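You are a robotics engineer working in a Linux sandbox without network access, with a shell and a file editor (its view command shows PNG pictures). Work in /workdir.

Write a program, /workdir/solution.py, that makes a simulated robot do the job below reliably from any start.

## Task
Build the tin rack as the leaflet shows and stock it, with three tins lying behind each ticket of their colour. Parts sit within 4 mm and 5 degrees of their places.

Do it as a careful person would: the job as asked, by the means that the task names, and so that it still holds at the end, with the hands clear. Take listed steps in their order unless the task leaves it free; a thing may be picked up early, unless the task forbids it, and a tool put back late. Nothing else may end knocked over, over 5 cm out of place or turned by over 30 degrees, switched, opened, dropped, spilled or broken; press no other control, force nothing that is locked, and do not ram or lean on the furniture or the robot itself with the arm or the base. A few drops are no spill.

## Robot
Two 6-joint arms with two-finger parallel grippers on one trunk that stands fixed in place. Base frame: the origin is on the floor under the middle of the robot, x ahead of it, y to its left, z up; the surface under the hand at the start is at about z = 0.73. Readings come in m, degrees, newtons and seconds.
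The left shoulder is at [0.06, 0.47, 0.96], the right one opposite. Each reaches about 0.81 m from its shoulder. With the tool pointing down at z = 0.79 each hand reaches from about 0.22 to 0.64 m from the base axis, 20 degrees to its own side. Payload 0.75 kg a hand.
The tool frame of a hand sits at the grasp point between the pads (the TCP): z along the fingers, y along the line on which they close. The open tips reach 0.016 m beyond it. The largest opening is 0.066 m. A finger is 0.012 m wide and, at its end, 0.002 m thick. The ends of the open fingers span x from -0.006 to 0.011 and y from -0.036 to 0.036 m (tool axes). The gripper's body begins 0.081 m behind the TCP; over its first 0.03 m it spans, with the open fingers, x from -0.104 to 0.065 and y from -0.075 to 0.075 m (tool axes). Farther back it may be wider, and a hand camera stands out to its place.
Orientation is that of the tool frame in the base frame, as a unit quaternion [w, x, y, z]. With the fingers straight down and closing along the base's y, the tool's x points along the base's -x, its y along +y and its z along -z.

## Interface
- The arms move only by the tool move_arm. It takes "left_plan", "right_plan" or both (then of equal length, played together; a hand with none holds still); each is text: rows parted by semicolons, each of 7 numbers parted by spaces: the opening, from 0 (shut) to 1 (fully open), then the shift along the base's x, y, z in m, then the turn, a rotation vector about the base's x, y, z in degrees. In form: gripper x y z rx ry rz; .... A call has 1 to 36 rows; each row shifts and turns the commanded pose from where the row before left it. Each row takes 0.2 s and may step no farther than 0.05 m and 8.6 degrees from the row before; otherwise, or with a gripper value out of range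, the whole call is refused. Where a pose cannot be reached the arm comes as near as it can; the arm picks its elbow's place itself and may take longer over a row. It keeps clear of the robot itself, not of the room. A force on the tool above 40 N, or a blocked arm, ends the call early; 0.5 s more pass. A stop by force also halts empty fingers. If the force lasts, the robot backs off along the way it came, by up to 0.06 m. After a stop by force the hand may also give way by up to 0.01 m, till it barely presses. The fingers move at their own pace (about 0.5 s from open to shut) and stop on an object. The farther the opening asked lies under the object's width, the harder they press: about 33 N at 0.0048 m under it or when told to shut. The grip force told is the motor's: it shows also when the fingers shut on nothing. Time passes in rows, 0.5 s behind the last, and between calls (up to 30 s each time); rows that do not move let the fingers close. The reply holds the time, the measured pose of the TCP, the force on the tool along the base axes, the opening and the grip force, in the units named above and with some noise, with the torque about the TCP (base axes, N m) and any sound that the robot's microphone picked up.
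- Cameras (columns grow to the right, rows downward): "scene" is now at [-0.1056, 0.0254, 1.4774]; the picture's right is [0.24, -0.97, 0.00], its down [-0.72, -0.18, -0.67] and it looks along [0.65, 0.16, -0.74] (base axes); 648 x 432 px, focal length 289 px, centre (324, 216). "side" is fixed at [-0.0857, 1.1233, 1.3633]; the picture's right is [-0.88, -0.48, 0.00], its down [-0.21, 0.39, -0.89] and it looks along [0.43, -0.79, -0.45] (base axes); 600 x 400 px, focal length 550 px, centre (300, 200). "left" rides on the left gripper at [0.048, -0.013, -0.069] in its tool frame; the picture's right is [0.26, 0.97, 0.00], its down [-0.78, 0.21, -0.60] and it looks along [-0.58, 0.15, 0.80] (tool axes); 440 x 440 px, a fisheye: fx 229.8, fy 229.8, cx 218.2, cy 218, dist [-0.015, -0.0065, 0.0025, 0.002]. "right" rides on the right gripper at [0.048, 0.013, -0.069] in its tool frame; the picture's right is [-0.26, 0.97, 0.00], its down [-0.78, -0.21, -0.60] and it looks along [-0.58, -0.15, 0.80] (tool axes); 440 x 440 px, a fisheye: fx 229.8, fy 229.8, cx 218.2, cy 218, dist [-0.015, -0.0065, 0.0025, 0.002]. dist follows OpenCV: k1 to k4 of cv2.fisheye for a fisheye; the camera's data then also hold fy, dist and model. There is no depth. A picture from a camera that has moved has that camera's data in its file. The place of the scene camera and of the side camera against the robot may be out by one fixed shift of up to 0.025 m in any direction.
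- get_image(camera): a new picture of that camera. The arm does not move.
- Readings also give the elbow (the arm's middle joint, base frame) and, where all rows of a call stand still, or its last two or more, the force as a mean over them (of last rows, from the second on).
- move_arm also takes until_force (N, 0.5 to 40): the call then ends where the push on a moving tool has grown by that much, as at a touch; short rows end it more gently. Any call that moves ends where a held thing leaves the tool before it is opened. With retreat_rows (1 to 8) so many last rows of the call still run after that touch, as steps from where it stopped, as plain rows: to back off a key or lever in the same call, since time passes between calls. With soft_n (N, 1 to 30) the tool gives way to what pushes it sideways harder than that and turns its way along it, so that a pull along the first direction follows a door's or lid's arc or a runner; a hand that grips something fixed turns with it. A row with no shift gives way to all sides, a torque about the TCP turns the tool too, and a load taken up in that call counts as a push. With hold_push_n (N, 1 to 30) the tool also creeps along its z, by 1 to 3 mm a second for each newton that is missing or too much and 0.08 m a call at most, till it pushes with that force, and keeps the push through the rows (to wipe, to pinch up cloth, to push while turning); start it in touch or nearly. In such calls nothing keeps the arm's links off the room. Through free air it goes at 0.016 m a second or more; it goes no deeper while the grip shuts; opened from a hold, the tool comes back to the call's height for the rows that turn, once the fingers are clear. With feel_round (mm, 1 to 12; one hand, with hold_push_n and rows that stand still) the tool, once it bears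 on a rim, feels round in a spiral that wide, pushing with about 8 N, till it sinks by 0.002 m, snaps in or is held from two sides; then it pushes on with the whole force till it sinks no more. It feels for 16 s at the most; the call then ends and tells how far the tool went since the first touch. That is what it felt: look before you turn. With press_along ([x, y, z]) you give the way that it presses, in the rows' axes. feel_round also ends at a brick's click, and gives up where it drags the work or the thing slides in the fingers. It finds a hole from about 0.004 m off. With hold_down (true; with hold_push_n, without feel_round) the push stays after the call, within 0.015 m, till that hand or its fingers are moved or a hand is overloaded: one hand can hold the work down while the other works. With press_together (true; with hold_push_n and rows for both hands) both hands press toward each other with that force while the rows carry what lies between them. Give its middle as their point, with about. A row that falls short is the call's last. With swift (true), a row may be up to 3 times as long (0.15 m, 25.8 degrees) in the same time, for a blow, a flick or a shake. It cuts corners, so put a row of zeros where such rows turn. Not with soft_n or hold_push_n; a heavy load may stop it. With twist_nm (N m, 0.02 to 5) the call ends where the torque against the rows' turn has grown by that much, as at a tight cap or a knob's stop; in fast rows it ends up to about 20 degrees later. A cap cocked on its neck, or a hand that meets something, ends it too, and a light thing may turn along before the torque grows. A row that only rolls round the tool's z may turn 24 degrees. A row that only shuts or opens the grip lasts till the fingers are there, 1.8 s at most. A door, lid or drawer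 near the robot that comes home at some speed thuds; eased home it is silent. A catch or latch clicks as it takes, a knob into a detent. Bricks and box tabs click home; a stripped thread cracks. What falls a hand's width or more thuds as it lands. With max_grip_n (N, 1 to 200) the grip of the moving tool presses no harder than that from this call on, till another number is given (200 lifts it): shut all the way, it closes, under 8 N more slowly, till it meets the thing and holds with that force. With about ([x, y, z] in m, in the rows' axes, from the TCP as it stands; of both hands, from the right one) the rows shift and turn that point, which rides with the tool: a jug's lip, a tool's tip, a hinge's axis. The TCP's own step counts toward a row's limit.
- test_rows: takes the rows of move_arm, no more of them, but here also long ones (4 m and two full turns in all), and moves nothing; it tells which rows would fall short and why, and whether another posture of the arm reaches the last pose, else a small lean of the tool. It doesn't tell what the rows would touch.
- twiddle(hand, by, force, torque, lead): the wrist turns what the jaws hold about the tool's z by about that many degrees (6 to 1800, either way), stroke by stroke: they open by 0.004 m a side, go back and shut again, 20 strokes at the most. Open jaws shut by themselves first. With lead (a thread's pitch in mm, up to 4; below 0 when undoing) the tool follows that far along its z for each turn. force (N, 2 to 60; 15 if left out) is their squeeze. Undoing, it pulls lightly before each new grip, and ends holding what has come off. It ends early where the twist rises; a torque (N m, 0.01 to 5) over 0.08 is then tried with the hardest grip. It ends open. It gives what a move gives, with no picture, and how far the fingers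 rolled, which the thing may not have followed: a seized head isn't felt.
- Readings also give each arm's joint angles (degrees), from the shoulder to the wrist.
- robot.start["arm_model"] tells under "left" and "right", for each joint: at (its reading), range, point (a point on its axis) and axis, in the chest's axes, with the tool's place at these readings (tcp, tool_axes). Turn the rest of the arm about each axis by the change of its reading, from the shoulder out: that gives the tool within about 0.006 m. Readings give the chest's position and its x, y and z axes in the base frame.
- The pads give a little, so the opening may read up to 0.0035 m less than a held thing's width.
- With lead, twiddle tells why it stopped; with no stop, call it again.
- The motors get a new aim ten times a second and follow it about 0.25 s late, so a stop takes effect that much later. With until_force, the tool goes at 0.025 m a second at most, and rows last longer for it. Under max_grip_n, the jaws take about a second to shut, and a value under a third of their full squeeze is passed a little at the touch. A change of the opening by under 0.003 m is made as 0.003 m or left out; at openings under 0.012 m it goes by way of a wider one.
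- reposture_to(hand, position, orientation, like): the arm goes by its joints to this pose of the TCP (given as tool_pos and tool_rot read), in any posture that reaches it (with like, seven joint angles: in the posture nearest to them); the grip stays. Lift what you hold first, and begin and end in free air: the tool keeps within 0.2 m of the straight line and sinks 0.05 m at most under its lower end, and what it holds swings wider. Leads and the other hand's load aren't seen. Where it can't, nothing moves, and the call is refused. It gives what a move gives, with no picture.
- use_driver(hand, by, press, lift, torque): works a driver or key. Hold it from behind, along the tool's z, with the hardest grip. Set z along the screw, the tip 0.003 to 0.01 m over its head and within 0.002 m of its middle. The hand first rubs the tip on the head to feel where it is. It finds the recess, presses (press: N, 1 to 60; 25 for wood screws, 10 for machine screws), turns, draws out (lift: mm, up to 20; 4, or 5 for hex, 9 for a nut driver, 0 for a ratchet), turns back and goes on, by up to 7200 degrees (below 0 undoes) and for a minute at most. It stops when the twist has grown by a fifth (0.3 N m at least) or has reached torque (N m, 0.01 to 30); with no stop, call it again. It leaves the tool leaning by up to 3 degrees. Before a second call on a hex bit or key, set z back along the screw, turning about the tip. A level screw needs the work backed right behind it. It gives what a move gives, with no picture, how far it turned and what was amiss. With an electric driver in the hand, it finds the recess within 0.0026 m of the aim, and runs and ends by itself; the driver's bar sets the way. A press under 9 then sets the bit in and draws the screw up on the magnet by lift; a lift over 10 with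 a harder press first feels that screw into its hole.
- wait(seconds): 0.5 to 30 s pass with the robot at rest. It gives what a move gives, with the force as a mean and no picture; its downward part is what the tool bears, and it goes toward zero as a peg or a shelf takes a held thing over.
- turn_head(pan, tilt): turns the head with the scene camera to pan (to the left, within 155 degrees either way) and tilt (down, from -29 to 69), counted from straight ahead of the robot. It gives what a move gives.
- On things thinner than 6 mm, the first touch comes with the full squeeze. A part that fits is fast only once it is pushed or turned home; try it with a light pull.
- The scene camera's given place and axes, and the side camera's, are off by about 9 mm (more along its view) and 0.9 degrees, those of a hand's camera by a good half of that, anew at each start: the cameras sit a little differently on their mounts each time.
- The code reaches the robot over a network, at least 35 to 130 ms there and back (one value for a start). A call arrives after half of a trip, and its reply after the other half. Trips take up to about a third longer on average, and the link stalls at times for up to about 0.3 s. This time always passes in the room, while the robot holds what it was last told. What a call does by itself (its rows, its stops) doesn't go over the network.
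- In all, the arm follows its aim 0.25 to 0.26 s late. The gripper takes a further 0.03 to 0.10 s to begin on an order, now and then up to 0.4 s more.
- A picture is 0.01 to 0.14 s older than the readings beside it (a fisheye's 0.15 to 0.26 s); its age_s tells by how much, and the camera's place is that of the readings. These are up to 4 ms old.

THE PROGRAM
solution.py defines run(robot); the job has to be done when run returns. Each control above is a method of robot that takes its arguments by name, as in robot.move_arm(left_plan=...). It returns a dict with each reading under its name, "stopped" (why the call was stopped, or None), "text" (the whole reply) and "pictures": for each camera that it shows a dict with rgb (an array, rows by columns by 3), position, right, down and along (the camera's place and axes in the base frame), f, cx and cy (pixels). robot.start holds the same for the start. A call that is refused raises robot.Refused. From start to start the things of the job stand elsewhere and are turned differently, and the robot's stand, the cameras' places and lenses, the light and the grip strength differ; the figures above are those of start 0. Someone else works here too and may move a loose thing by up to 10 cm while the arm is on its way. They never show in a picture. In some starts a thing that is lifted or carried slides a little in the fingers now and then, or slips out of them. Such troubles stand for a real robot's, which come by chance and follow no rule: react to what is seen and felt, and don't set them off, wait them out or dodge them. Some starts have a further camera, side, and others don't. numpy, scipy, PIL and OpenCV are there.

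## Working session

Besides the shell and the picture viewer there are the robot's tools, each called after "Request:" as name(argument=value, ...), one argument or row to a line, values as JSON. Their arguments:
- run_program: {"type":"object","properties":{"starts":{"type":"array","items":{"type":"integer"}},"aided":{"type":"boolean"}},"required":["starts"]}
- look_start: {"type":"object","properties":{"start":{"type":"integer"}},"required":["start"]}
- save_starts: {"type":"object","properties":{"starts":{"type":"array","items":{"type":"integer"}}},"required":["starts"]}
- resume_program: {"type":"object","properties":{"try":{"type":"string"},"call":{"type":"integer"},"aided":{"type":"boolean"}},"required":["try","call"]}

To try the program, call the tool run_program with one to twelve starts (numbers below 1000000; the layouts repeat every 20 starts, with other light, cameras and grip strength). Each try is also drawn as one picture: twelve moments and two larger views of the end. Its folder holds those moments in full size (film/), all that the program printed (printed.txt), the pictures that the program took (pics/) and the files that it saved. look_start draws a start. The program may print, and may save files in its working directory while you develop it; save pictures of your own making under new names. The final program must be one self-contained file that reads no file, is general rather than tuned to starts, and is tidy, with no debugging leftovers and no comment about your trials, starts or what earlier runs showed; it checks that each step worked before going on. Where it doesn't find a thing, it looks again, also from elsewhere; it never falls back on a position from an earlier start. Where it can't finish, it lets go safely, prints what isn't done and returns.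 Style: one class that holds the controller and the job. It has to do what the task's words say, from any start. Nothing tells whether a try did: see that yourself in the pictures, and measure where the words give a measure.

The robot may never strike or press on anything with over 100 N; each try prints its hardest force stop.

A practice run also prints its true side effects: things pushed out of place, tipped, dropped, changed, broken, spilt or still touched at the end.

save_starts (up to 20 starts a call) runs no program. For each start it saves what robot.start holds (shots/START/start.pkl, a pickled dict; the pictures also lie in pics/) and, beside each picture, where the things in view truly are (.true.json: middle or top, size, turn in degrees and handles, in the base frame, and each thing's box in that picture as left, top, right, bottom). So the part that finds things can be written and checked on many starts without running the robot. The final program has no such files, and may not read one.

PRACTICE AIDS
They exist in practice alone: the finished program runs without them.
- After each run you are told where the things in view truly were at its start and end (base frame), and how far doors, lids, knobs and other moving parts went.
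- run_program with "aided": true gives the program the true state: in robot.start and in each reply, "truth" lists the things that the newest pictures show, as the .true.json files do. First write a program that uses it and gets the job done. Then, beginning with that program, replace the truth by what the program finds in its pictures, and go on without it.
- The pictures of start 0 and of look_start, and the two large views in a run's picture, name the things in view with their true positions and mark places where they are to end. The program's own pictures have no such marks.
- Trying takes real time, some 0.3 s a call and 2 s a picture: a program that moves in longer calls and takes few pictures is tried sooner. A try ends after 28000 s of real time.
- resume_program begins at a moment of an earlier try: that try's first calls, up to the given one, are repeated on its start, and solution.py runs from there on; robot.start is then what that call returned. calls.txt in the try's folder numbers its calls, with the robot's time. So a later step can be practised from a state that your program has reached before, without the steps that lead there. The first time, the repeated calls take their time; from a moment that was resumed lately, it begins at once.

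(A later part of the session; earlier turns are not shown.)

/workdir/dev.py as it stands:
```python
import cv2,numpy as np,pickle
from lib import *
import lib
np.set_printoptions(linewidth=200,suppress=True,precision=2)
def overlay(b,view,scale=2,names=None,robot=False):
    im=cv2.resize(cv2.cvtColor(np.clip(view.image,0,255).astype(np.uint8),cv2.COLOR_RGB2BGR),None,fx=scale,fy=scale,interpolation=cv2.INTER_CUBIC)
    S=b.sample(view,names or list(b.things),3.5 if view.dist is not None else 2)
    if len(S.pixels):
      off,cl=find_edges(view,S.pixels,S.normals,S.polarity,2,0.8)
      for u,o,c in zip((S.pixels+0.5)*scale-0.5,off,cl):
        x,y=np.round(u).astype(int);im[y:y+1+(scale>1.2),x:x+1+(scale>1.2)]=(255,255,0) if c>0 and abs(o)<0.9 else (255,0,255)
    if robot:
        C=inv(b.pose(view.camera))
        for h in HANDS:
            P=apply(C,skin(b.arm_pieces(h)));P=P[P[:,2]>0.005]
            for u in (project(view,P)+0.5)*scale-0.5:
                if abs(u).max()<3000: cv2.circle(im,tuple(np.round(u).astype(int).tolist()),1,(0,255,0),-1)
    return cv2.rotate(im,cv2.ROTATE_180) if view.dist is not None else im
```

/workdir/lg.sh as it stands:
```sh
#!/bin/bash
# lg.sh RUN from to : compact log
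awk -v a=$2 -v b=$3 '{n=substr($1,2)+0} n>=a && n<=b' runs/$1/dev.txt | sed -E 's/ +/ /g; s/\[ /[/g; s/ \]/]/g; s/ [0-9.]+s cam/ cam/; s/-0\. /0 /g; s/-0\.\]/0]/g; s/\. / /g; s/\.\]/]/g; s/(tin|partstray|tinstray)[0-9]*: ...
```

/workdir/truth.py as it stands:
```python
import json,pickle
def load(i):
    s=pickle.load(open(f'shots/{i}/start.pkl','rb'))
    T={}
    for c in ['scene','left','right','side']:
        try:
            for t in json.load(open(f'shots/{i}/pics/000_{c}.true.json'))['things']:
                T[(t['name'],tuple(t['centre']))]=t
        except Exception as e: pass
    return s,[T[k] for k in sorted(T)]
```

```bash
cd /workdir && for r in 35 4 10 13 36; do echo == $r; grep -E "STAND|MARK search|MISSED|NOT DONE|FOUND|LOST|GAVE|TEXT|FAILED|CHECK" runs/011_start$r/dev.txt | sed -E 's/ +/ /g' | cut -c1-170 | head -40; done
```

```text
== 35
[23 56] STAND [525. 28.6 729.9][-0. 0. -1.6] -> [-20. 0. 0.][-0. -0. -4.] 0s
[39 90] MARK search ramp 4
[57 251] FOUND ramp 4 moved [-234.4 1.2 0.1][-0. -0.1 -0.3] at [356.7 366.2 734.3][ 0. -0. -90.1]
[57 251] MARK search divider 9
[86 698] FOUND divider 9 moved [ 27.6 -169.2 -25. ][-58.8 6.4 165.4] at [715.4 180.7 719.2][-33.5 -27. 81.7]
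[86 698] MARK search divider 10
[166 1779] NOT FOUND divider 10 moved [-346. -915.9 -8.6][ 18.8 -19.2 88.5] at [ 377.2 -566.7 735.6][24.2 -0.3 -0.2]
[197 1865] MARK search divider 8
[213 2064] FOUND divider 8 moved [-41. -0. -0.6][ 0.3 -0.3 0.1] at [610. 349.1 744.2][ 0.6 -0.1 -90.1]
[213 2064] MARK search divider 10
[237 2400] FOUND divider 10 moved [97.7 10.5 7.6][ 3.1 -6.2 -178.7] at [ 473.3 -555.7 743.2][ 3. -43.7 -174.2]
[299 2543] MARK search parts tray
[312 2601] FOUND parts tray moved [-160.6 -2.3 -0.3][ 0. -0. 1.8] at [385.2 318.2 729.9][-0. 0. 2.9]
[314 2609] MISSED gap 22.1 force 0 
[314 2609] MARK search divider 10
[342 2995] FOUND divider 10 moved [177.6 25.5 -2.6][ -3.1 84.9 155.4] at [ 513.4 -559.3 740.2][-29.2 1.4 -0.6]
[348 3030] MISSED gap 22.1 force 0 
[348 3030] MARK search divider 10
[439 4305] FOUND divider 10 moved [ 22.1 884.9 7.9][ 23. -22.6 -85.2] at [536.3 331.4 744.8][ 0.4 0.1 -87. ]
[469 4391] MARK search divider 9
[473 4427] FOUND divider 9 moved [-73. 163.1 25.2][ 58.1 -7.6 -164.7] at [464.5 323.2 743.5][ -0.3 0.5 -87.4]
[545 4585] GAVE UP no ticket is left for an empty place
== 4
[23 55] STAND [499. 47.5 729.9][-0. 0. -1.9] -> [0. 0. 0.][0. 0. 0.] 0s
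[171 352] MISSED gap 21.4 force 0 
[171 352] MARK search header 21
[175 392] FOUND header 21 moved [-0.1 -0.5 0.4][0.1 0.3 0.1] at [ 574. -255.2 734.9][ -0.2 0.5 -90.6]
[383 819] TEXT stopped in row 5 (right hand): the held thing left the tool; the commanded pose is now the measured one []
[384 820] r move [ 514 -188 869] err [ 14.6 -148.8 -11.4] [-0.9 6.4 1.6] F [-2.2 -1.1 -3.5] gap 0.0 FAILED off [ 17.7 -147.8 64.5][-1. 7.1 1.9]
[384 820] LOST tin 19
[385 822] MARK search tin 19
[389 835] FOUND tin 19 moved [ -9.1 -67.9 -102.1][ 0.5 -0.6 -1. ] at [ 504.7 -249. 760.7][ 2.4 -3.1 -90.8]
[460 976] MISSED gap 66.0 force 0 
[460 976] MARK search tin 13
[521 1202] NOT FOUND tin 13 moved [-0.4 -0.1 -0.1][ 0.6 -4.3 0.5] at [ 336.9 -252. 761. ][ 3.9 -2.9 -90.3]
[521 1202] NOT DONE tin 13 [-190.4 -224. -41.4][ 0.8 -4.3 1.4] 236s
[521 1202] GAVE UP the tin is not to be found
== 10
[23 56] STAND [450. 30.3 729.9][-0. 0. -6.] -> [0. 0. 0.][0. 0. 0.] 1s
[314 622] TEXT stopped in row 7 (right hand): the held thing left the tool; the commanded pose is now the measured one []
[315 623] r move [ 447 -184 880] err [ -11.9 -286.4 1.4] [-14.9 3.1 23.4] F [ 1. 0.8 -0.8] gap 0.0 FAILED off [ 12.7 -287. 62.5][-15.1 2.7 24.1]
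[315 623] LOST tin 16
[316 624] MARK search tin 16
[377 869] NOT FOUND tin 16 moved [ -39.5 -51.5 -110.9][ 12.6 18.9 -19.8] at [ 406.4 -228.3 763.8][ -0.5 3.1 -89.2]
[377 869] NOT DONE tin 16 [ -0.3 -342.2 -28.8][1.5 2.4 6.9] 265s
[377 869] GAVE UP the tin is not to be found
== 13
[23 56] STAND [480.3 12. 729.9][-0. 0. -2.4] -> [0. 0. 0.][0. 0. 0.] 1s
[222 448] MISSED gap 17.7 force 0 
[222 448] MARK search ticket 5
[236 512] FOUND ticket 5 moved [-0.1 -0.2 -0.6][-0.9 -0.6 -0.2] at [309. 225.6 733.5][-0.8 -0.6 -0.9]
[414 848] MISSED gap 66.1 force 0 
[414 848] MARK search tin 12
[420 873] FOUND tin 12 moved [ 0.4 -0.4 0.6][ 0.4 1.3 -0.8] at [ 305.9 -203.8 761.5][ -0.9 1.2 -92.2]
[452 946] MISSED gap 66.1 force 0 
[452 946] MARK search tin 14
[461 982] r move [ 215 -469 898] err [-1. 2.4 -0.3] [ 0.9 2.4 -0.6] F [ 3.7 -1.5 -0.4] gap 66.1 FAILED 
[463 985] r move [ 156 -413 915] err [ 8.8 -31.3 -22.8] [ 9.9 31.9 37.4] F [-1. -1.2 1.9] gap 66.1 FAILED 
[464 986] r move [ 156 -421 908] err [-26.4 70. -21.2] [ 1.8 38.3 6.8] F [-3.3 1.2 -1.7] gap 66.1 FAILED 
[465 987] r move [ 156 -421 908] err [-0.7 86.2 14.9] [-7.6 47. 9.2] F [-3. 0.4 -1.3] gap 66.1 FAILED 
[466 988] r move [ 156 -419 908] err [-71.7 4.1 -16.3] [15.5 32.3 24.1] F [-4.3 -0.6 -1.9] gap 66.1 FAILED 
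[467 989] r move [ 156 -419 908] err [-64.8 -29.9 -18.5] [19.2 30.7 43.6] F [-3.1 -0.3 -2. ] gap 66.1 FAILED 
[468 990] r move [ 156 -419 908] err [-86.4 29.6 -13. ] [10.3 32.6 4.4] F [-2.6 0. -0.4] gap 66.1 FAILED 
[469 990] r move [ 156 -419 908] err [-42.2 16.4 -55.3] [15.8 32.1 24.7] F [-2.1 0. -1.4] gap 66.1 FAILED 
[470 991] r move [ 156 -419 908] err [-34.6 -30.7 -58.4] [18.7 30.8 44.3] F [-2.5 -0.1 -1.3] gap 66.1 FAILED 
[471 992] r move [ 156 -419 908] err [-61. 50.2 -51.7] [10.5 31.9 4.8] F [-2.6 0.4 -1.6] gap 66.1 FAILED 
[472 993] r move [ 157 -419 908] err [-94. -6.1 15.8] [15. 32.3 23.6] F [-1.3 -0.4 -2.1] gap 66.1 FAILED 
[473 994] r move [ 157 -419 908] err [-87.8 -30.4 14.2] [19.2 30.4 43. ] F [-1.2 0.7 -0.4] gap 66.1 FAILED 
[474 995] r move [ 157 -419 909] err [-105.4 12.5 18.5] [10. 32.8 4. ] F [-1.8 -1.1 -1.2] gap 66.1 FAILED 
[475 996] r move [ 157 -419 909] err [-208.2 97. -114.3] [31.2 3. 47. ] F [-1.4 -0.4 -1.3] gap 66.1 FAILED 
[479 1009] r move [ 157 -419 909] err [-117.5 -14.7 -23. ] [21.9 21.5 20.8] F [-0.3 -0.5 0.2] gap 66.1 FAILED 
[480 1010] r move [ 157 -419 909] err [-111.5 -31.7 -23.7] [24.7 18.4 40.5] F [-0.9 -0.1 0.5] gap 66.1 FAILED 
[481 1011] r move [ 157 -419 909] err [-128.4 -1.4 -22. ] [18.5 24. 1. ] F [ 0. -0.6 -0.4] gap 66.1 FAILED 
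[482 1012] r move [ 157 -419 909] err [-98. -6.3 -68.4] [22.1 21.4 21.3] F [-0.7 0.2 0.1] gap 66.1 FAILED 
[483 1013] r move [ 158 -419 909] err [-90.9 -30.9 -69.4] [24.8 18.4 41. ] F [-0.5 -0.1 -0.9] gap 66.1 FAILED 
[484 1014] r move [ 158 -419 909] err [-112. 13.4 -67.3] [18.7 23.7 1.5] F [-1.1 -0.1 -0.2] gap 66.1 FAILED 
[485 1014] r move [ 158 -419 909] err [-133. -21.6 13.5] [21.6 21.4 20.5] F [-0.1 1.4 -0.6] gap 66.1 FAILED 
[486 1015] r move [ 158 -419 909] err [-127.8 -32.6 12.9] [24.6 18.2 40.2] F [-0.6 0.7 -0.5] gap 66.1 FAILED 
[487 1016] r move [ 158 -419 909] err [-141.1 -13.4 14.4] [18.1 24. 0.8] F [-0.6 -0.3 -0.3] gap 66.1 FAILED 
[488 1017] r move [ 158 -419 909] err [-82.8 -2.4 -9.5] [15.7 31.4 23.5] F [-0.5 -0.8 -0.3] gap 66.1 FAILED 
[489 1018] r move [ 158 -419 909] err [-75.6 -34.6 -11.5] [19.5 29.6 43. ] F [ 0.6 -0.6 0.8] gap 66.1 FAILED 
[490 1019] r move [ 158 -419 909] err [-97.9 22.3 -6.8] [10.8 31.9 3.8] F [-0.7 -0.3 -0.1] gap 66.1 FAILED 
[491 1019] r move [ 158 -419 909] err [-54.6 9.8 -49.5] [16.1 31.3 24.1] F [-0.4 -0.2 0.4] gap 66.1 FAILED 
[492 1020] r move [ 158 -419 909] err [-46.5 -34.5 -52.2] [19.2 29.8 43.6] F [-0.5 -0.3 0.3] gap 66.1 FAILED 
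[493 1021] r move [ 158 -419 909] err [-73.8 43. -46.2] [11. 31.4 4.2] F [-0.1 -0.9 0.1] gap 66.1 FAILED 
[494 1022] r move [ 158 -419 909] err [-105. -12.4 22.6] [15.3 31.4 23. ] F [ 0.2 -0.6 -0.4] gap 66.1 FAILED 
[495 1023] r move [ 158 -419 909] err [-98.6 -35.5 21.3] [19.5 29.3 42.5] F [-0.7 -0.4 -0.8] gap 66.1 FAILED 
== 36
[23 54] STAND [541.4 101.8 729.9][-0. 0. 0.3] -> [-38. -8. 0.][-0. 0. 4.] 0s
[495 1016] MISSED gap 66.0 force 0 
[495 1016] MARK search tin 19
[522 1118] FOUND tin 19 moved [-0.2 -0.1 -0.9][ 0.4 0.7 -0.4] at [ 529.1 -213.4 759.9][ -0.4 0.8 -90.1]
[550 1170] CHECK False ['ticket 7']
[550 1170] MARK search ticket 7
[573 1264] FOUND ticket 7 moved [84. 6. 33.6][-128.4 -11.1 125.6] at [490.1 101.1 811.1][-66.9 -74.8 70.9]
[573 1264] NOT DONE ticket 7 [83.8 4.4 33.5][-128.8 -2.7 125. ] 0s
[573 1264] GAVE UP no hand can bring the ticket to its place
```

```bash
cd /workdir && ./lg.sh 011_start4 456 480 260; echo; ./lg.sh 011_start10 316 335 200
```

```text
[456 966] r move [538 25 876] err [-3.2 0.3 -4.4] [-0.5 0.4 0.5] F [5.4 5.7 -4] gap 63.2 
[457 966] look left cam [0 0.2 0][0 0 0] base:35/1.00 tin 18[1.7 0.2 0.6][0 0.3 0.5] base[-0.2 0 0][0 0 0] off [-19.8 -1.7 -27][0.1 30 0.6]
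[458 966] look right cam [0.3 -0.2 0.2][0 0.1 0] tin 18[0.4 -0.6 -0.3][0 0 -0.5] off [-20.4 -2.1 -27.3][0.2 30 0.1]
[458 966] DONE tin 18 [-0.4 -2.1 0.3][0.2 0 0.1] 37s
[458 966] MARK bring tin 13 to y=-81
[458 966] TAKE right tin 13 u0.0 y0.0 z-2.0 p-15.0f roll 0
[459 976] r move [346 -261 824] err [-0.8 0.5 0.7] [-0.2 0.1 -0.4] F [4.2 3.4 -3.6] gap 66.0 
[460 976] look right cam [-0.1 0.1 0.6][-0.1 -0.1 0.2] base:62/0.74 tin 13[0 -0.1 0][0 0 0] 
[460 976] MISSED gap 66.0 force 0 
[460 976] MARK search tin 13
[461 980] r move [309 -291 929] err [0.3 -0.2 0.1] [-0.1 -0.1 0.1] F [6.2 3 -0.9] gap 66.0 
[462 980] look right cam [0.6 0.7 -0.9][0.2 -0.2 0] 
[462 980] best fit 16.9 [338.3 -250.8 759.5][0.8 0.8 -90]
[463 987] r move [355 -341 920] err [-1.3 1.2 -0.3] [-0.1 0 0] F [-4.2 0.6 -1.1] gap 66.0 
[464 987] look right cam [-0.5 -0.4 0.3][-0.2 0 0] 
[464 987] best fit -1.5 [534.2 -33.8 802.1][-0.1 0 -91.8]
[465 994] r move [359 -286 930] err [0.3 -0.6 1] [-0.1 -0.1 -0.2] F [0 -0.1 -4.3] gap 66.0 
[466 994] look right cam [-0.6 0.4 -0.6][0.2 -0.1 0] 
[466 994] best fit 27.0 [336.7 -251.4 760.1][0.7 -0.4 -90.5]
[467 1002] r move [355 -342 919] err [-0.6 -0.7 -1.6] [-0.1 0.1 -0.2] F [0.8 1.3 2.3] gap 66.0 
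[468 1002] look right cam [-0.7 0 0.5][-0.1 -0.1 -0.1] 
[468 1002] best fit -1.7 [534.2 -33.8 802.1][-0.1 0 -91.8]
[469 1010] l move [360 519 1020] err [-0.6 -1.2 0.4] [0.2 -0.2 -0.1] F [6.8 1 2.9] gap 66.0 
[470 1014] r move [509 -75 929] err [-0.4 0.1 0.1] [-0.1 0.2 0.3] F [-9.8 -9.4 -1.5] gap 66.0 
[471 1014] look right cam [-0.1 -0.6 0.1][0.1 0.1 0.1] base:58/0.76 
[471 1014] best fit 0.0 [337.4 -251.9 761.2][0 0 -90.8]
[472 1021] r move [558 -124 910] err [-0.7 -1.5 -0.8] [-0.1 0.1 -0.1] F [-9.3 -3.3 0] gap 66.0 
[473 1021] look right cam [-0.2 0.3 -0.3][-0.1 0 -0.1] base:103/0.73 
[473 1021] best fit 0.0 [337.4 -251.9 761.2][0 0 -90.8]
[474 1028] r move [322 -362 932] err [-1 0.1 3.3] [-0.1 -0.1 -0.3] F [4.3 1.8 -0.7] gap 66.0 
[475 1028] look right cam [-0.5 0.3 -0.6][0 0.2 0.2] 
[475 1028] best fit 7.1 [335.1 -252.1 760.4][0.1 0.1 -90.6]
[476 1036] r move [353 -342 921] err [-1 -0.1 -0.8] [-0.2 0.1 0] F [-6.3 0.6 0] gap 66.0 
[477 1036] look right cam [-1 0 0.5][-0.1 -0.1 -0.1] 
[477 1036] best fit 0.3 [336.8 -244.5 756.7][-3.4 -2.9 -90.6]
[478 1044] r move [341 -154 928] err [0.1 0.4 -0.6] [0.1 0 0.1] F [-3.7 -4.2 -0.2] gap 66.0 
[479 1044] look right cam [0.3 0.5 0.1][0.1 0 0] base:77/0.70 
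[479 1044] best fit 26.7 [337.2 -251.9 760.7][4.1 -2.6 -90]
[480 1051] r move [355 -342 922] err [-0.4 0.4 0.7] [-0.3 0.1 0] F [5.2 2 -1.6] gap 66.0 

[316 624] r move [446 -184 921] err [-1.2 -0.6 1.4] [0 0.1 0.3] F [2.2 0.9 -3.9] gap 0.0 
[316 624] MARK search tin 16
[317 629] r move [400 -228 975] err [0 -0.8 0.4] [0.2 0 -0.1] F [6 3.9 -0.1] gap 65.9 
[318 629] look right cam [0.3 -0.1 -0.2][0.1 0 0.1] base:71/0.94 
[318 629] best fit 18.6 [407.4 -228.5 762][0.5 0.7 -89.7]
[319 637] r move [421 -319 922] err [1.3 0.2 -0.7] [0 -0.2 0] F [0.2 1 2.2] gap 65.9 
[320 637] look right cam [-0.4 0.6 0.1][0 0 -0.1] 
[320 637] best fit -4.1 [443.2 112 792.5][0 0 -96]
[321 645] r move [344 -314 930] err [0.9 -0.5 1.2] [0.1 -0.2 0.2] F [5.6 1.5 -0.1] gap 65.9 
[322 645] look right cam [0.3 0.1 -0.3][0.1 0 0.1] 
[322 645] best fit 0.0 [443.2 112 792.5][0 0 -96]
[323 654] r move [382 -369 912] err [-0.3 0.6 0.7] [-0.1 0 0.1] F [-5.2 1.2 -0.1] gap 65.9 
[324 654] look right cam [0.2 0.6 0.2][0 0.1 0] 
[324 654] best fit -3.4 [443.2 112 792.5][0 0 -96]
[325 663] l move [420 154 928] err [2 0.5 0.5] [-0.1 0.3 -0.2] F [4.6 -6.4 -0.3] gap 65.9 
[326 663] look left cam [-0.1 0.5 -0.2][0 -0.1 0.1] base:122/1.00 
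[326 663] best fit 0.0 [445.8 -176.8 874.6][3.5 -20.7 -68.6]
[327 671] l move [352 107 910] err [0.5 0.8 -0.2] [-0.1 0.1 -0.3] F [2.2 -1.6 2] gap 65.9 
[328 671] look left cam [0 0.2 -0.1][-0.1 -0.1 0] base:57/0.68 ticket6:30/0.27 
[328 671] best fit 0.0 [445.8 -176.8 874.6][3.5 -20.7 -68.6]
[329 680] l move [362 521 1022] err [2.2 0.8 2] [-0.2 -0.1 0] F [4.9 -0.7 -0.1] gap 65.9 
[330 684] r move [340 -156 928] err [0.1 -2.1 -0.4] [0.1 0.2 0.2] F [-3.1 -5 -0.5] gap 65.9 
[331 684] look right cam [0 -0.3 0][0 0 0] base:78/0.90 tinstray:56/0.46 
[331 684] best fit 24.1 [406.7 -228.4 763.7][-0.1 3.3 -88.9]
[332 693] r move [419 -319 927] err [0.4 0.4 2.4] [0.2 -0.3 -0.1] F [5.2 1.7 -0.7] gap 65.9 
[333 693] look right cam [-0.3 0.4 -0.3][0.1 0 0] 
[333 693] best fit 0.9 [407 -222.5 760.1][-3.9 -3.1 -90.6]
[334 702] r move [549 -148 930] err [-0.1 -1.5 0.5] [0 0.1 -0.1] F [-7.7 -6.3 -0.9] gap 65.9 
[335 702] look right cam [0.4 0 0.8][0 0 0.1] tinstray:45/0.16 
[335 702] best fit 0.0 [375.7 -278.4 760.9][0.2 -0.2 -90]
```

```bash
cd /workdir && cat showm.py show.py | head -80; python showm.py 1.0 011_start4:460b 011_start13:414b 011_start13:452b 011_start36:495b 011_start13:222b 011_start4:171b
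```

```text
"""showm.py scale RUN:call[b|r|g|n] ... : overlays from several runs; n = replay with the present code"""
from show import *
scale=float(sys.argv[1]);ims=[]
for a in sys.argv[2:]:
    run,c=a.split(':');d,v=get(run,int(c.rstrip('brgn')));b=builder(d['before' if c[-1] in 'bn' else 'after'])
    if c[-1]=='n': RackBuilder.study(b,v,d['single']);print(a,{n:v.matches[n] for n in d['single']})
    if c[-1]=='r':
        im=cv2.resize(cv2.cvtColor(d['picture']['rgb'],cv2.COLOR_RGB2BGR),None,fx=scale,fy=scale,interpolation=cv2.INTER_CUBIC)
        if v.dist is not None: im=cv2.rotate(im,cv2.ROTATE_180)
    else: im=overlay(b,v,scale,robot=c[-1]=='g')
    im=np.ascontiguousarray(im);cv2.putText(im,a[4:]+' '+d['camera'][0],(3,18),0,0.6,(255,255,255),2);ims.append(im)
cv2.imwrite('v/s.png',tile(ims,max(1,min(len(ims),int(1800/ims[0].shape[1])))))
"""show.py RUN out.png scale call...  : overlays of looks (suffix b = state before)"""
import sys,glob
from dev import *
from truth import load
def builder(state):
    b=RackBuilder.__new__(Dev)
    Dev.restore(b,state);b.out=sys.stdout;b.robot=SimpleNamespace(n=0)
    return b
def get(run,call):
    d=pickle.load(open('runs/%s/look_%d.pkl'%(run,call),'rb'));return d,make_view(d['picture'],d['camera'])
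def tile(ims,cols):
    h=max(i.shape[0] for i in ims);w=max(i.shape[1] for i in ims)
    ims=[np.pad(i,((0,h-i.shape[0]),(0,w-i.shape[1]),(0,0))) for i in ims]
    ims+=[np.zeros_like(ims[0])]*(-len(ims)%cols)
    return np.vstack([np.hstack(ims[i:i+cols]) for i in range(0,len(ims),cols)])
if __name__=='__main__':
    run,scale=sys.argv[1],float(sys.argv[2]);ims=[]
    for c in sys.argv[3:]:
        raw=c.endswith('r');rob=c.endswith('g')
        d,v=get(run,int(c.rstrip('brg')));b=builder(d['before' if c.endswith('b') else 'after'])
        if raw:
            im=cv2.resize(cv2.cvtColor(d['picture']['rgb'],cv2.COLOR_RGB2BGR),None,fx=scale,fy=scale,interpolation=cv2.INTER_CUBIC)
            if v.dist is not None: im=cv2.rotate(im,cv2.ROTATE_180)
        else: im=overlay(b,v,scale,robot=rob)
        im=np.ascontiguousarray(im);cv2.putText(im,c+' '+d['camera'][0],(3,18),0,0.6,(255,255,255),2);ims.append(im)
    cv2.imwrite('v/s.png',tile(ims,max(1,min(len(ims),int(1800/ims[0].shape[1])))))
```

View /workdir/v/s.png

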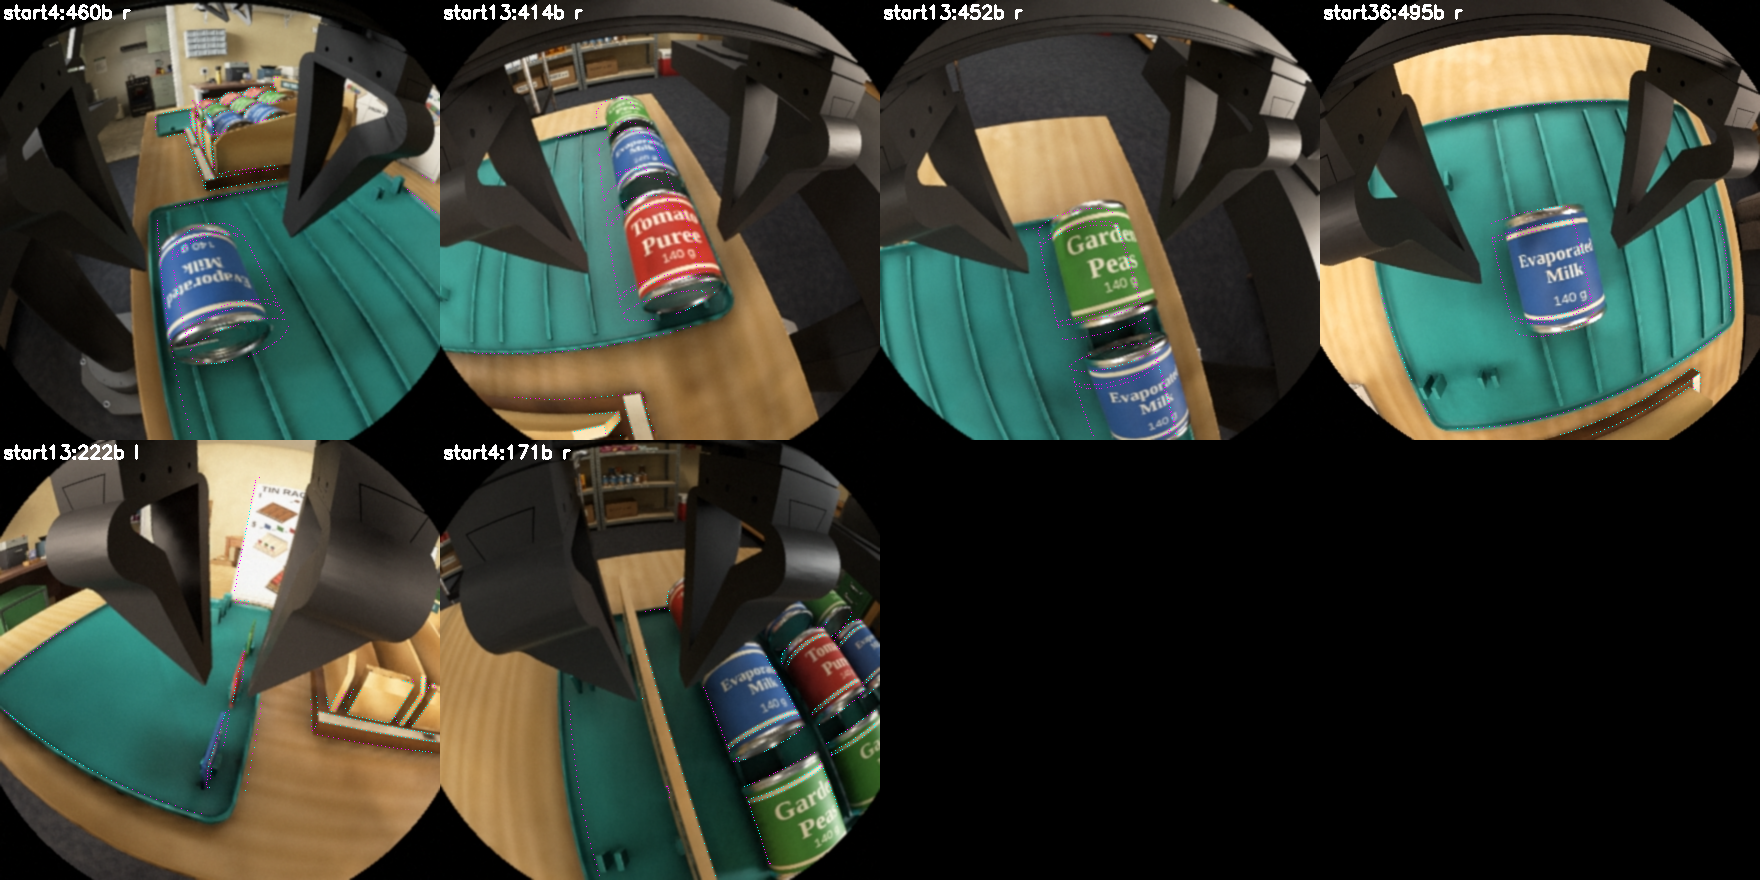

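```bash
cd /workdir && cat dev.py | head -60; python showm.py 2.0 011_start4:460b 011_start4:460 011_start36:495b 011_start36:495
```

```text
import cv2,numpy as np,pickle
from lib import *
import lib
np.set_printoptions(linewidth=200,suppress=True,precision=2)
def overlay(b,view,scale=2,names=None,robot=False):
    im=cv2.resize(cv2.cvtColor(np.clip(view.image,0,255).astype(np.uint8),cv2.COLOR_RGB2BGR),None,fx=scale,fy=scale,interpolation=cv2.INTER_CUBIC)
    S=b.sample(view,names or list(b.things),3.5 if view.dist is not None else 2)
    if len(S.pixels):
      off,cl=find_edges(view,S.pixels,S.normals,S.polarity,2,0.8)
      for u,o,c in zip((S.pixels+0.5)*scale-0.5,off,cl):
        x,y=np.round(u).astype(int);im[y:y+1+(scale>1.2),x:x+1+(scale>1.2)]=(255,255,0) if c>0 and abs(o)<0.9 else (255,0,255)
    if robot:
        C=inv(b.pose(view.camera))
        for h in HANDS:
            P=apply(C,skin(b.arm_pieces(h)));P=P[P[:,2]>0.005]
            for u in (project(view,P)+0.5)*scale-0.5:
                if abs(u).max()<3000: cv2.circle(im,tuple(np.round(u).astype(int).tolist()),1,(0,255,0),-1)
    return cv2.rotate(im,cv2.ROTATE_180) if view.dist is not None else im
```

View /workdir/v/s.png

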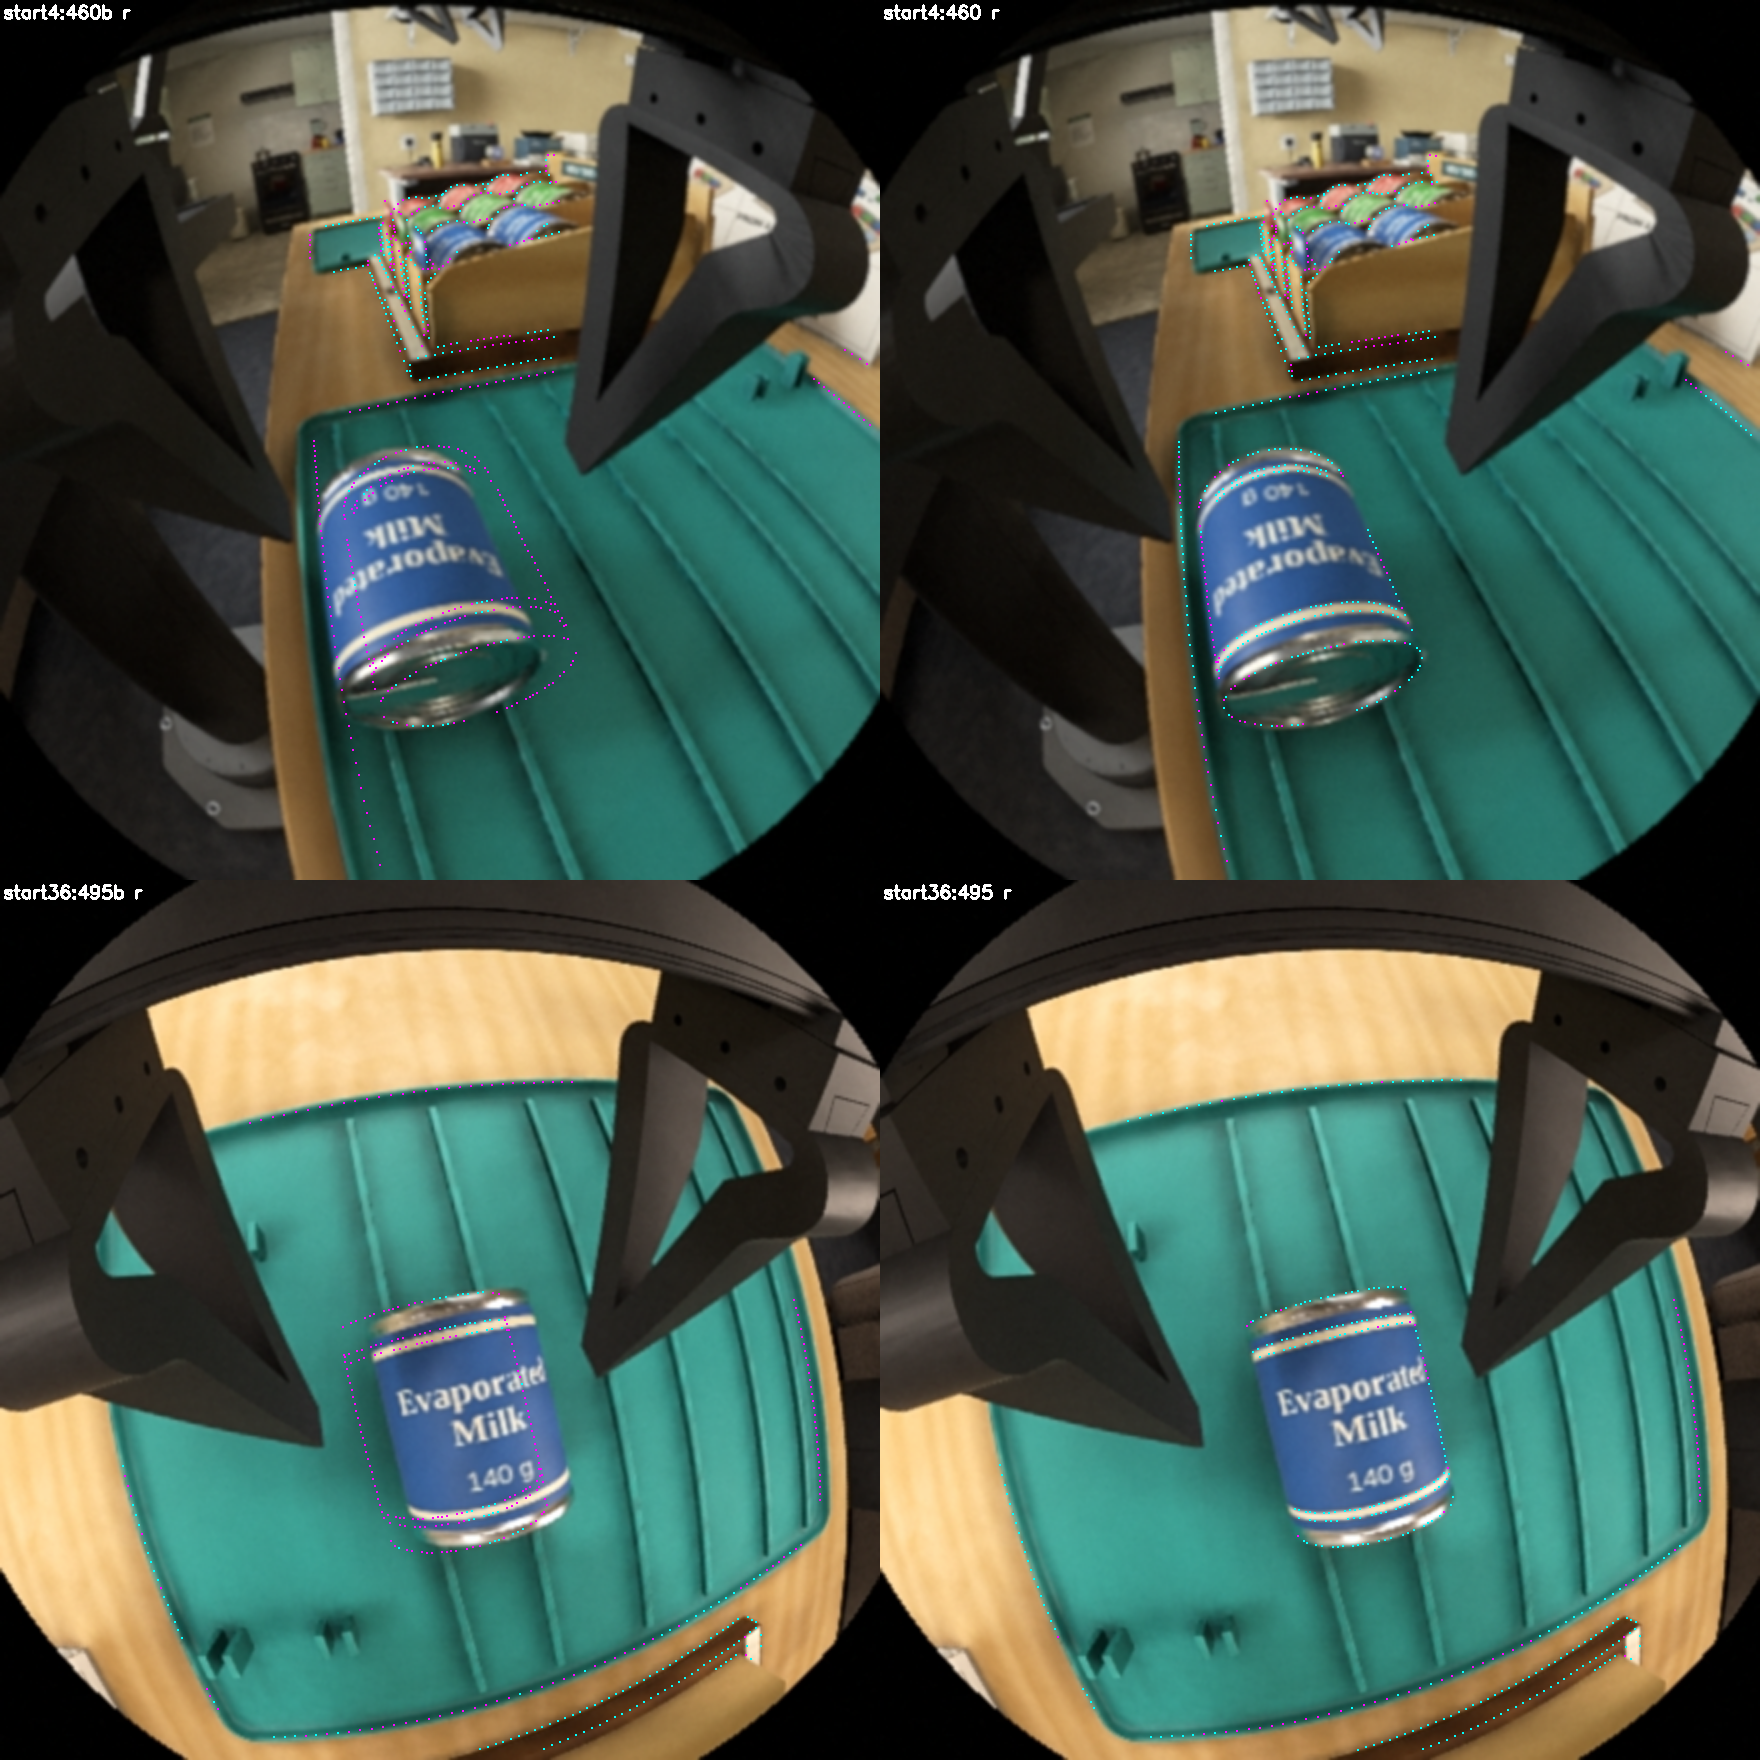

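```bash
cd /workdir && python showm.py 1.36 011_start4:462b 011_start4:464b 011_start4:477b 011_start10:318r 011_start10:320b 011_start10:333b
```

```text
(no output)
```

View /workdir/v/s.png

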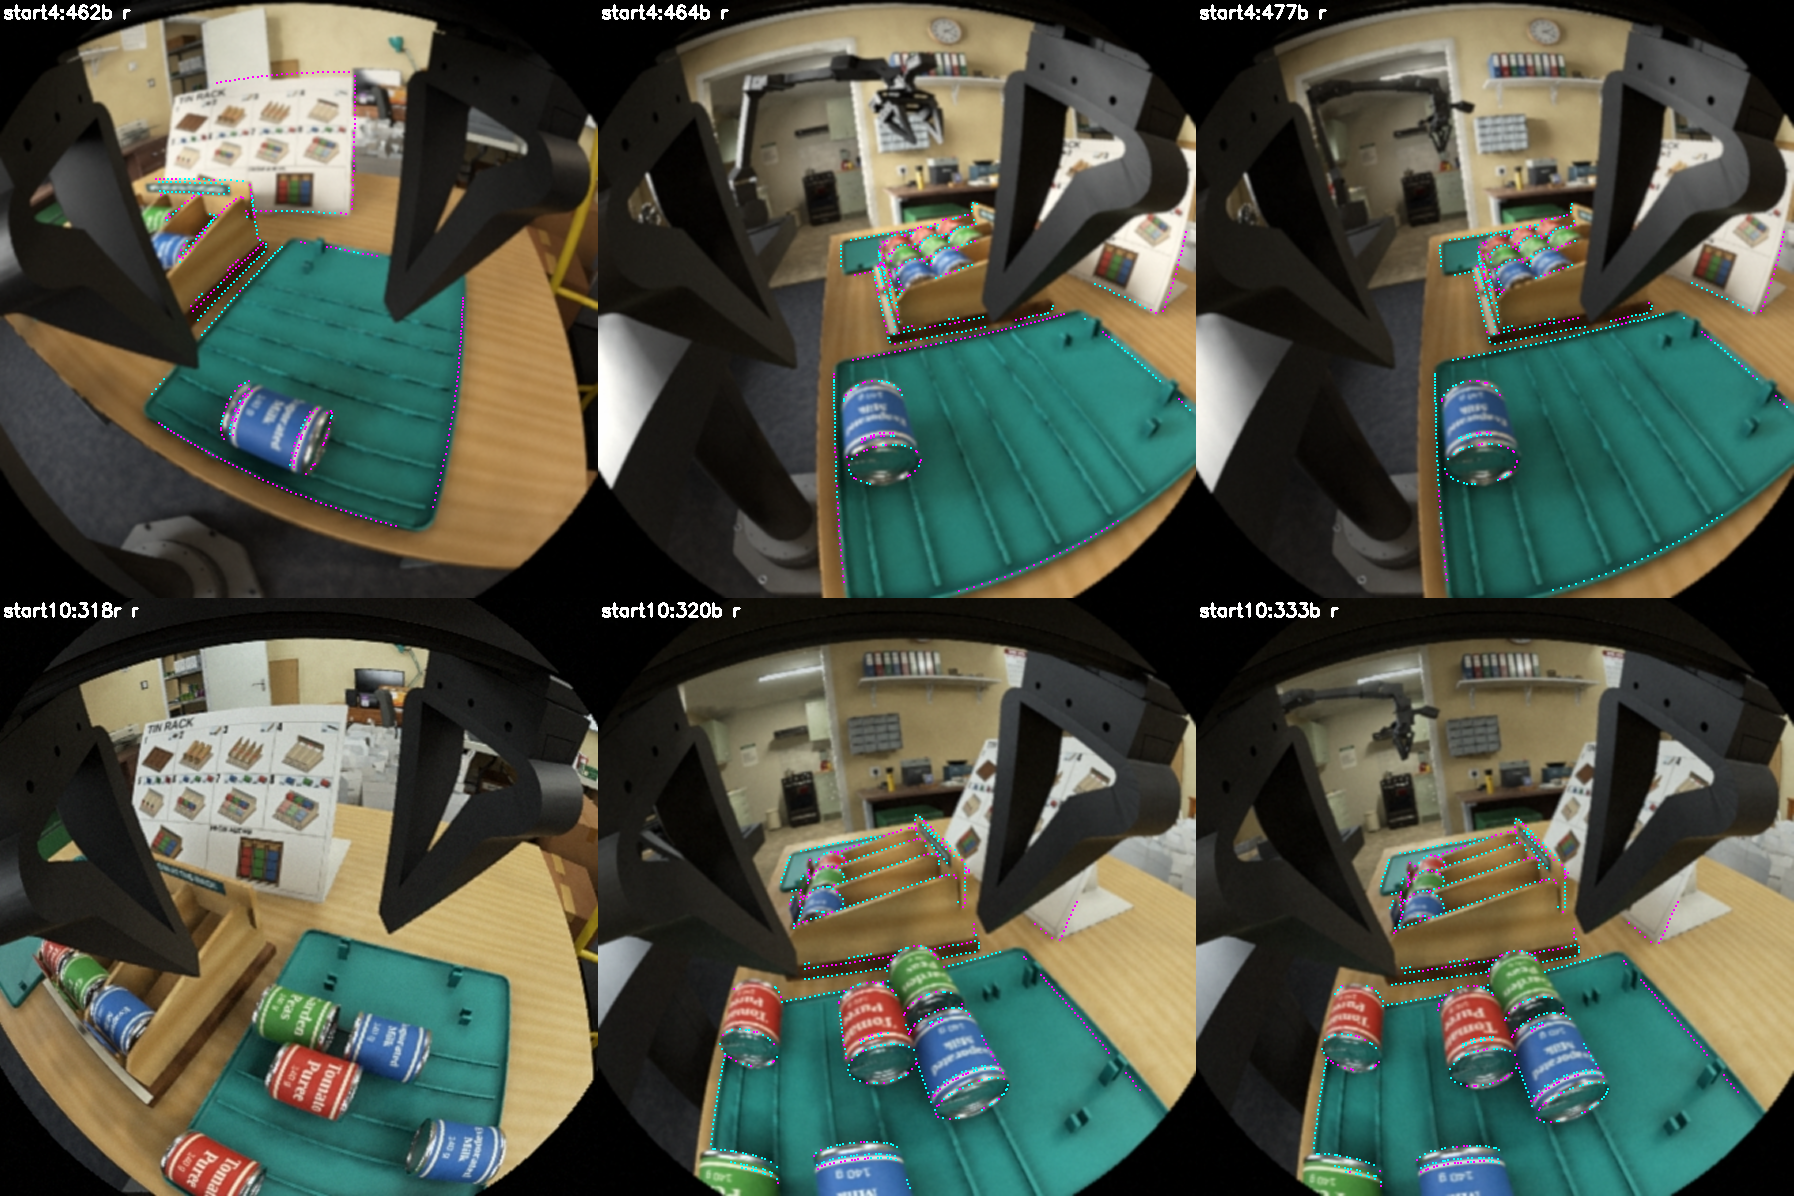

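```bash
cd /workdir && ./lg.sh 011_start35 0 60 250 | grep -v " move " ; ./lg.sh 011_start35 167 200 250 | grep -v " move "
```

```text
[3 5] look scene cam [0.8 -0.2 -0.6][0 -0.7 -0.2] base:61/0.82 ramp4:26/0.27 base[16.9 -2.2 0][0 0 0.4] 
[5 16] look left cam [8.9 10.8 1.2][0 0.6 -0.7] base:451/0.88 ramp3:41/0.34 ramp4:53/0.38 divider8:57/0.35 divider9:28/0.07 base[-45.4 -23.4 0][0 0 0.8] 
[7 20] look left cam [-4.9 6.6 -0.5][0.3 0.5 0.1] base:495/0.94 base[-6.8 -0.6 0][0 0 0.1] 
[9 26] look left cam [1.2 1.1 -0.9][-0.1 0 -0.2] base:487/0.88 
[11 30] look left cam [0.4 -2.3 0.4][-0.4 0.1 0.2] ramp4:89/0.22 divider8:45/0.27 divider9:29/0.10 divider10:28/0.14 base:95/0.89 base[-1.4 -2.3 -0.1][0 0 0.1] 
[13 34] look left cam [-0.1 -1 0][-0.1 -0.1 0] ramp4:113/0.16 divider8:78/0.40 divider9:34/0.03 divider10:29/0.00 base[-0.8 -0.3 0][0 0 0] 
[15 39] look right cam [5.8 -6.1 2][-2.3 0.4 0.5] base:430/0.97 base[-5.1 -5.5 0][0 0 -0.6] 
[17 42] look right cam [1.2 1.1 -0.9][0.2 0.3 -0.2] base:484/0.98 base[-2.3 -2.7 0][0 0 -0.3] 
[19 48] look right cam [-1.4 0.4 -0.2][-0.5 0.1 -0.1] base:480/0.90 
[21 52] look right cam [0.4 0.6 -0.2][-0.2 0.1 0] base:64/0.86 base[-0.2 -0.2 0][0 0 0] 
[23 56] look right cam [0 -0.3 -0.4][-0.3 0.1 -0.1] base:31/1.00 base[-0.3 -0.3 0][0 0 -0.1] 
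[23 56] STAND [525 28.6 729.9][0 0 -1.6] -> [-20 0 0][0 0 -4] 0s
[25 60] look left cam [1.5 0.1 -0.2][0.1 0.2 0.1] base:226/0.99 
[28 66] l touch [394 45 751] err [5.2 4.3 -3] [0.2 0 0.8] F [3.8 -3.3 -7.3] gap 16.6 
[32 74] look left cam [0.1 0.2 0.3][0 0.1 0.1] base:481/0.95 divider8:27/0.15 base[0.8 -0.9 0][0 0 0.4] 
[34 77] look left cam [-0.2 0.2 -0.3][0 -0.1 -0.1] base:494/0.88 base[-0.3 -0.4 0][0 0 0] 
[37 87] look right cam [0.3 -0.9 -0.1][0.1 0 0] base:476/0.98 tinstray:28/0.32 
[39 90] look right cam [-0.2 0 0.2][-0.1 0 0] base:496/0.91 tinstray:25/0.48 
[39 90] MARK search ramp 4
[41 93] look left cam [0.2 0.7 0.3][-0.3 0 -0.1] ramp2:48/0.38 divider8:87/0.41 base:139/0.84 
[41 93] best fit 0.8 [622.2 352.1 766][-87.5 76.4 -59]
[43 110] look left cam [0.1 -0.2 -0.7][0.1 0 0.1] divider8:114/0.43 
[43 110] best fit 3.4 [642.8 366.3 756.3][61 77 82.3]
[45 134] look left cam [-0.3 -0.5 0][-0.1 -0.1 0.1] partstray:27/0.41 
[45 134] best fit -10.3 [645.4 374.9 764.4][-76 -57.3 74]
[47 154] look left cam [-0.3 0.3 0.7][-0.2 0 0] base:150/0.92 divider8:71/0.41 
[47 154] best fit 18.1 [624.8 361.5 764.1][-84.7 73 -68.4]
[49 173] look left cam [-0.3 -0.3 -0.3][0.1 0.1 -0.1] divider8:108/0.42 
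[49 173] best fit -0.2 [612.9 338.9 758.4][65.2 75 72.8]
[51 192] look left cam [-0.2 -0.1 0][-0.1 0 0] 
[51 192] best fit -4.4 [618 665.6 727.7][22.5 4 0.8]
[53 211] look left cam [0.1 -0.1 -0.3][0.1 0 0.1] divider8:28/0.36 
[53 211] best fit -5.4 [459.5 450.2 729.2][2.8 0.4 -6.1]
[55 231] look left cam [0.8 0.3 0.2][0 0 0.1] divider8:34/0.24 
[55 231] best fit 54.1 [356.9 366 734.3][0.1 0.1 -90]
[57 251] look left cam [-0.2 0.6 0.9][-0.2 -0.1 -0.2] base:68/0.94 
[57 251] best fit 57.8 [357.7 366.8 732.6][0.6 0.3 -89.6]
[57 251] FOUND ramp 4 moved [-234.4 1.2 0.1][0 -0.1 -0.3] at [356.7 366.2 734.3][0 0 -90.1]
[57 251] MARK search divider 9
[59 271] look left cam [3.1 0.8 0.9][0 -0.4 0] base:35/0.49 
[59 271] best fit 24.4 [575 301.1 743.3][0 4.3 -90.6]
[169 1810] look left cam [0.1 -0.2 -0.4][0 0 0.1] ramp2:158/0.92 
[171 1813] took gap 49.4 force 27 u24.3 y0.0 z30.7 p-30.1f
[172 1815] l touch [433 338 805] err [-0.7 -0.5 -0.1] [-0.2 0.1 0] F [4.8 -4.1 -6.3] gap 49.4 
[173 1815] look left cam [0 -0.2 -1.2][0.1 0.1 0] ramp2:96/0.72 ramp 2[-1.1 -0.2 -0.2][-0.1 0.1 -0.1] 
[175 1822] look left cam [0.2 -0.3 -0.2][0.1 -0.1 0.1] ramp2:96/0.76 ramp 2[0 0 -0.2][-0.1 -0.1 -0.1] 
[175 1822] TAKE right ramp 2 u-13.5 y0.0 z23.6 p30.0f roll 0
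[177 1826] look right cam [0.7 -0.5 -0.1][-0.2 0.1 0] base:216/0.96 ramp2:125/0.85 
[179 1830] took gap 49.4 force 27 u-14.3 y0.0 z22.1 p29.8f
[182 1833] look left cam [0.3 -0.3 -0.1][0.1 -0.2 -0.1] base:166/0.89 ramp2:149/0.85 ramp 2[0.2 -0.1 -0.1][0.1 -0.2 0] 
[182 1833] PLACE right ramp 2 u-14.4 y0.1 z22.2 p29.6f
[186 1848] look right cam [-0.4 0.2 -0.6][0 0.1 -0.1] base:219/0.92 ramp2:148/0.76 ramp 2[-0.9 0 0.4][0.1 0.5 0] off [-0.3 0.8 43.7][0 0.3 0]
[189 1855] look left cam [-0.1 -0.3 -0.2][-0.1 -0.1 0] base:380/0.98 divider9:38/0.11 ramp2:136/0.64 ramp 2[0.1 0 1.2][0 -0.2 0] off [-0.2 -0.4 25][0.2 -0.2 -0.1]
[190 1855] look right cam [-0.1 0.1 0][0 0 0] base:229/0.90 ramp2:148/0.74 ramp 2[0.2 0 -0.2][0 0 0] off [-0.1 -0.4 24.7][0.2 -0.2 -0.1]
[191 1859] r touch [481 -45 770] err [1.9 2 3.5] [0.6 -0.4 -0.1] F [-5.1 -6.2 2.1] gap 49.4 off [-0.2 -0.5 8.5][0 0.1 -0.2]
[192 1861] r touch [482 -44 763] err [2.3 2.8 8.4] [0.8 -1.1 0] F [2.8 6.2 6.9] gap 49.4 off [0.5 0.4 1.7][0.2 -0.5 -0.1]
[193 1862] r touch [482 -44 763] err [0 0 0.2] [0 -0.1 0] F [5.1 7.4 0.5] gap 49.4 
[196 1865] look left cam [-0.1 -0.1 -0.1][0 0 0] base:329/0.98 divider9:38/0.11 ramp2:117/0.79 ramp 2[-0.3 0 -0.5][-0.6 0.6 0.1] off [0.1 0.4 1.2][-0.4 0.1 0]
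[197 1865] look right cam [-0.3 0 -0.1][0 0 0] base:340/0.96 ramp2:150/0.87 ramp 2[0.1 -0.3 -0.3][0.3 0.1 -0.2] off [0.2 0.1 0.9][0 0.1 -0.3]
[197 1865] DONE ramp 2 [0.2 0.1 0.9][0 0.1 -0.3] 85s
[197 1865] MARK search divider 8
[199 1871] look left cam [0 0.2 0.2][-0.1 0 -0.1] base:85/0.92 partstray:66/0.33 
[199 1871] best fit 58.5 [609.1 349.4 745][0.2 0 -90.1]
```

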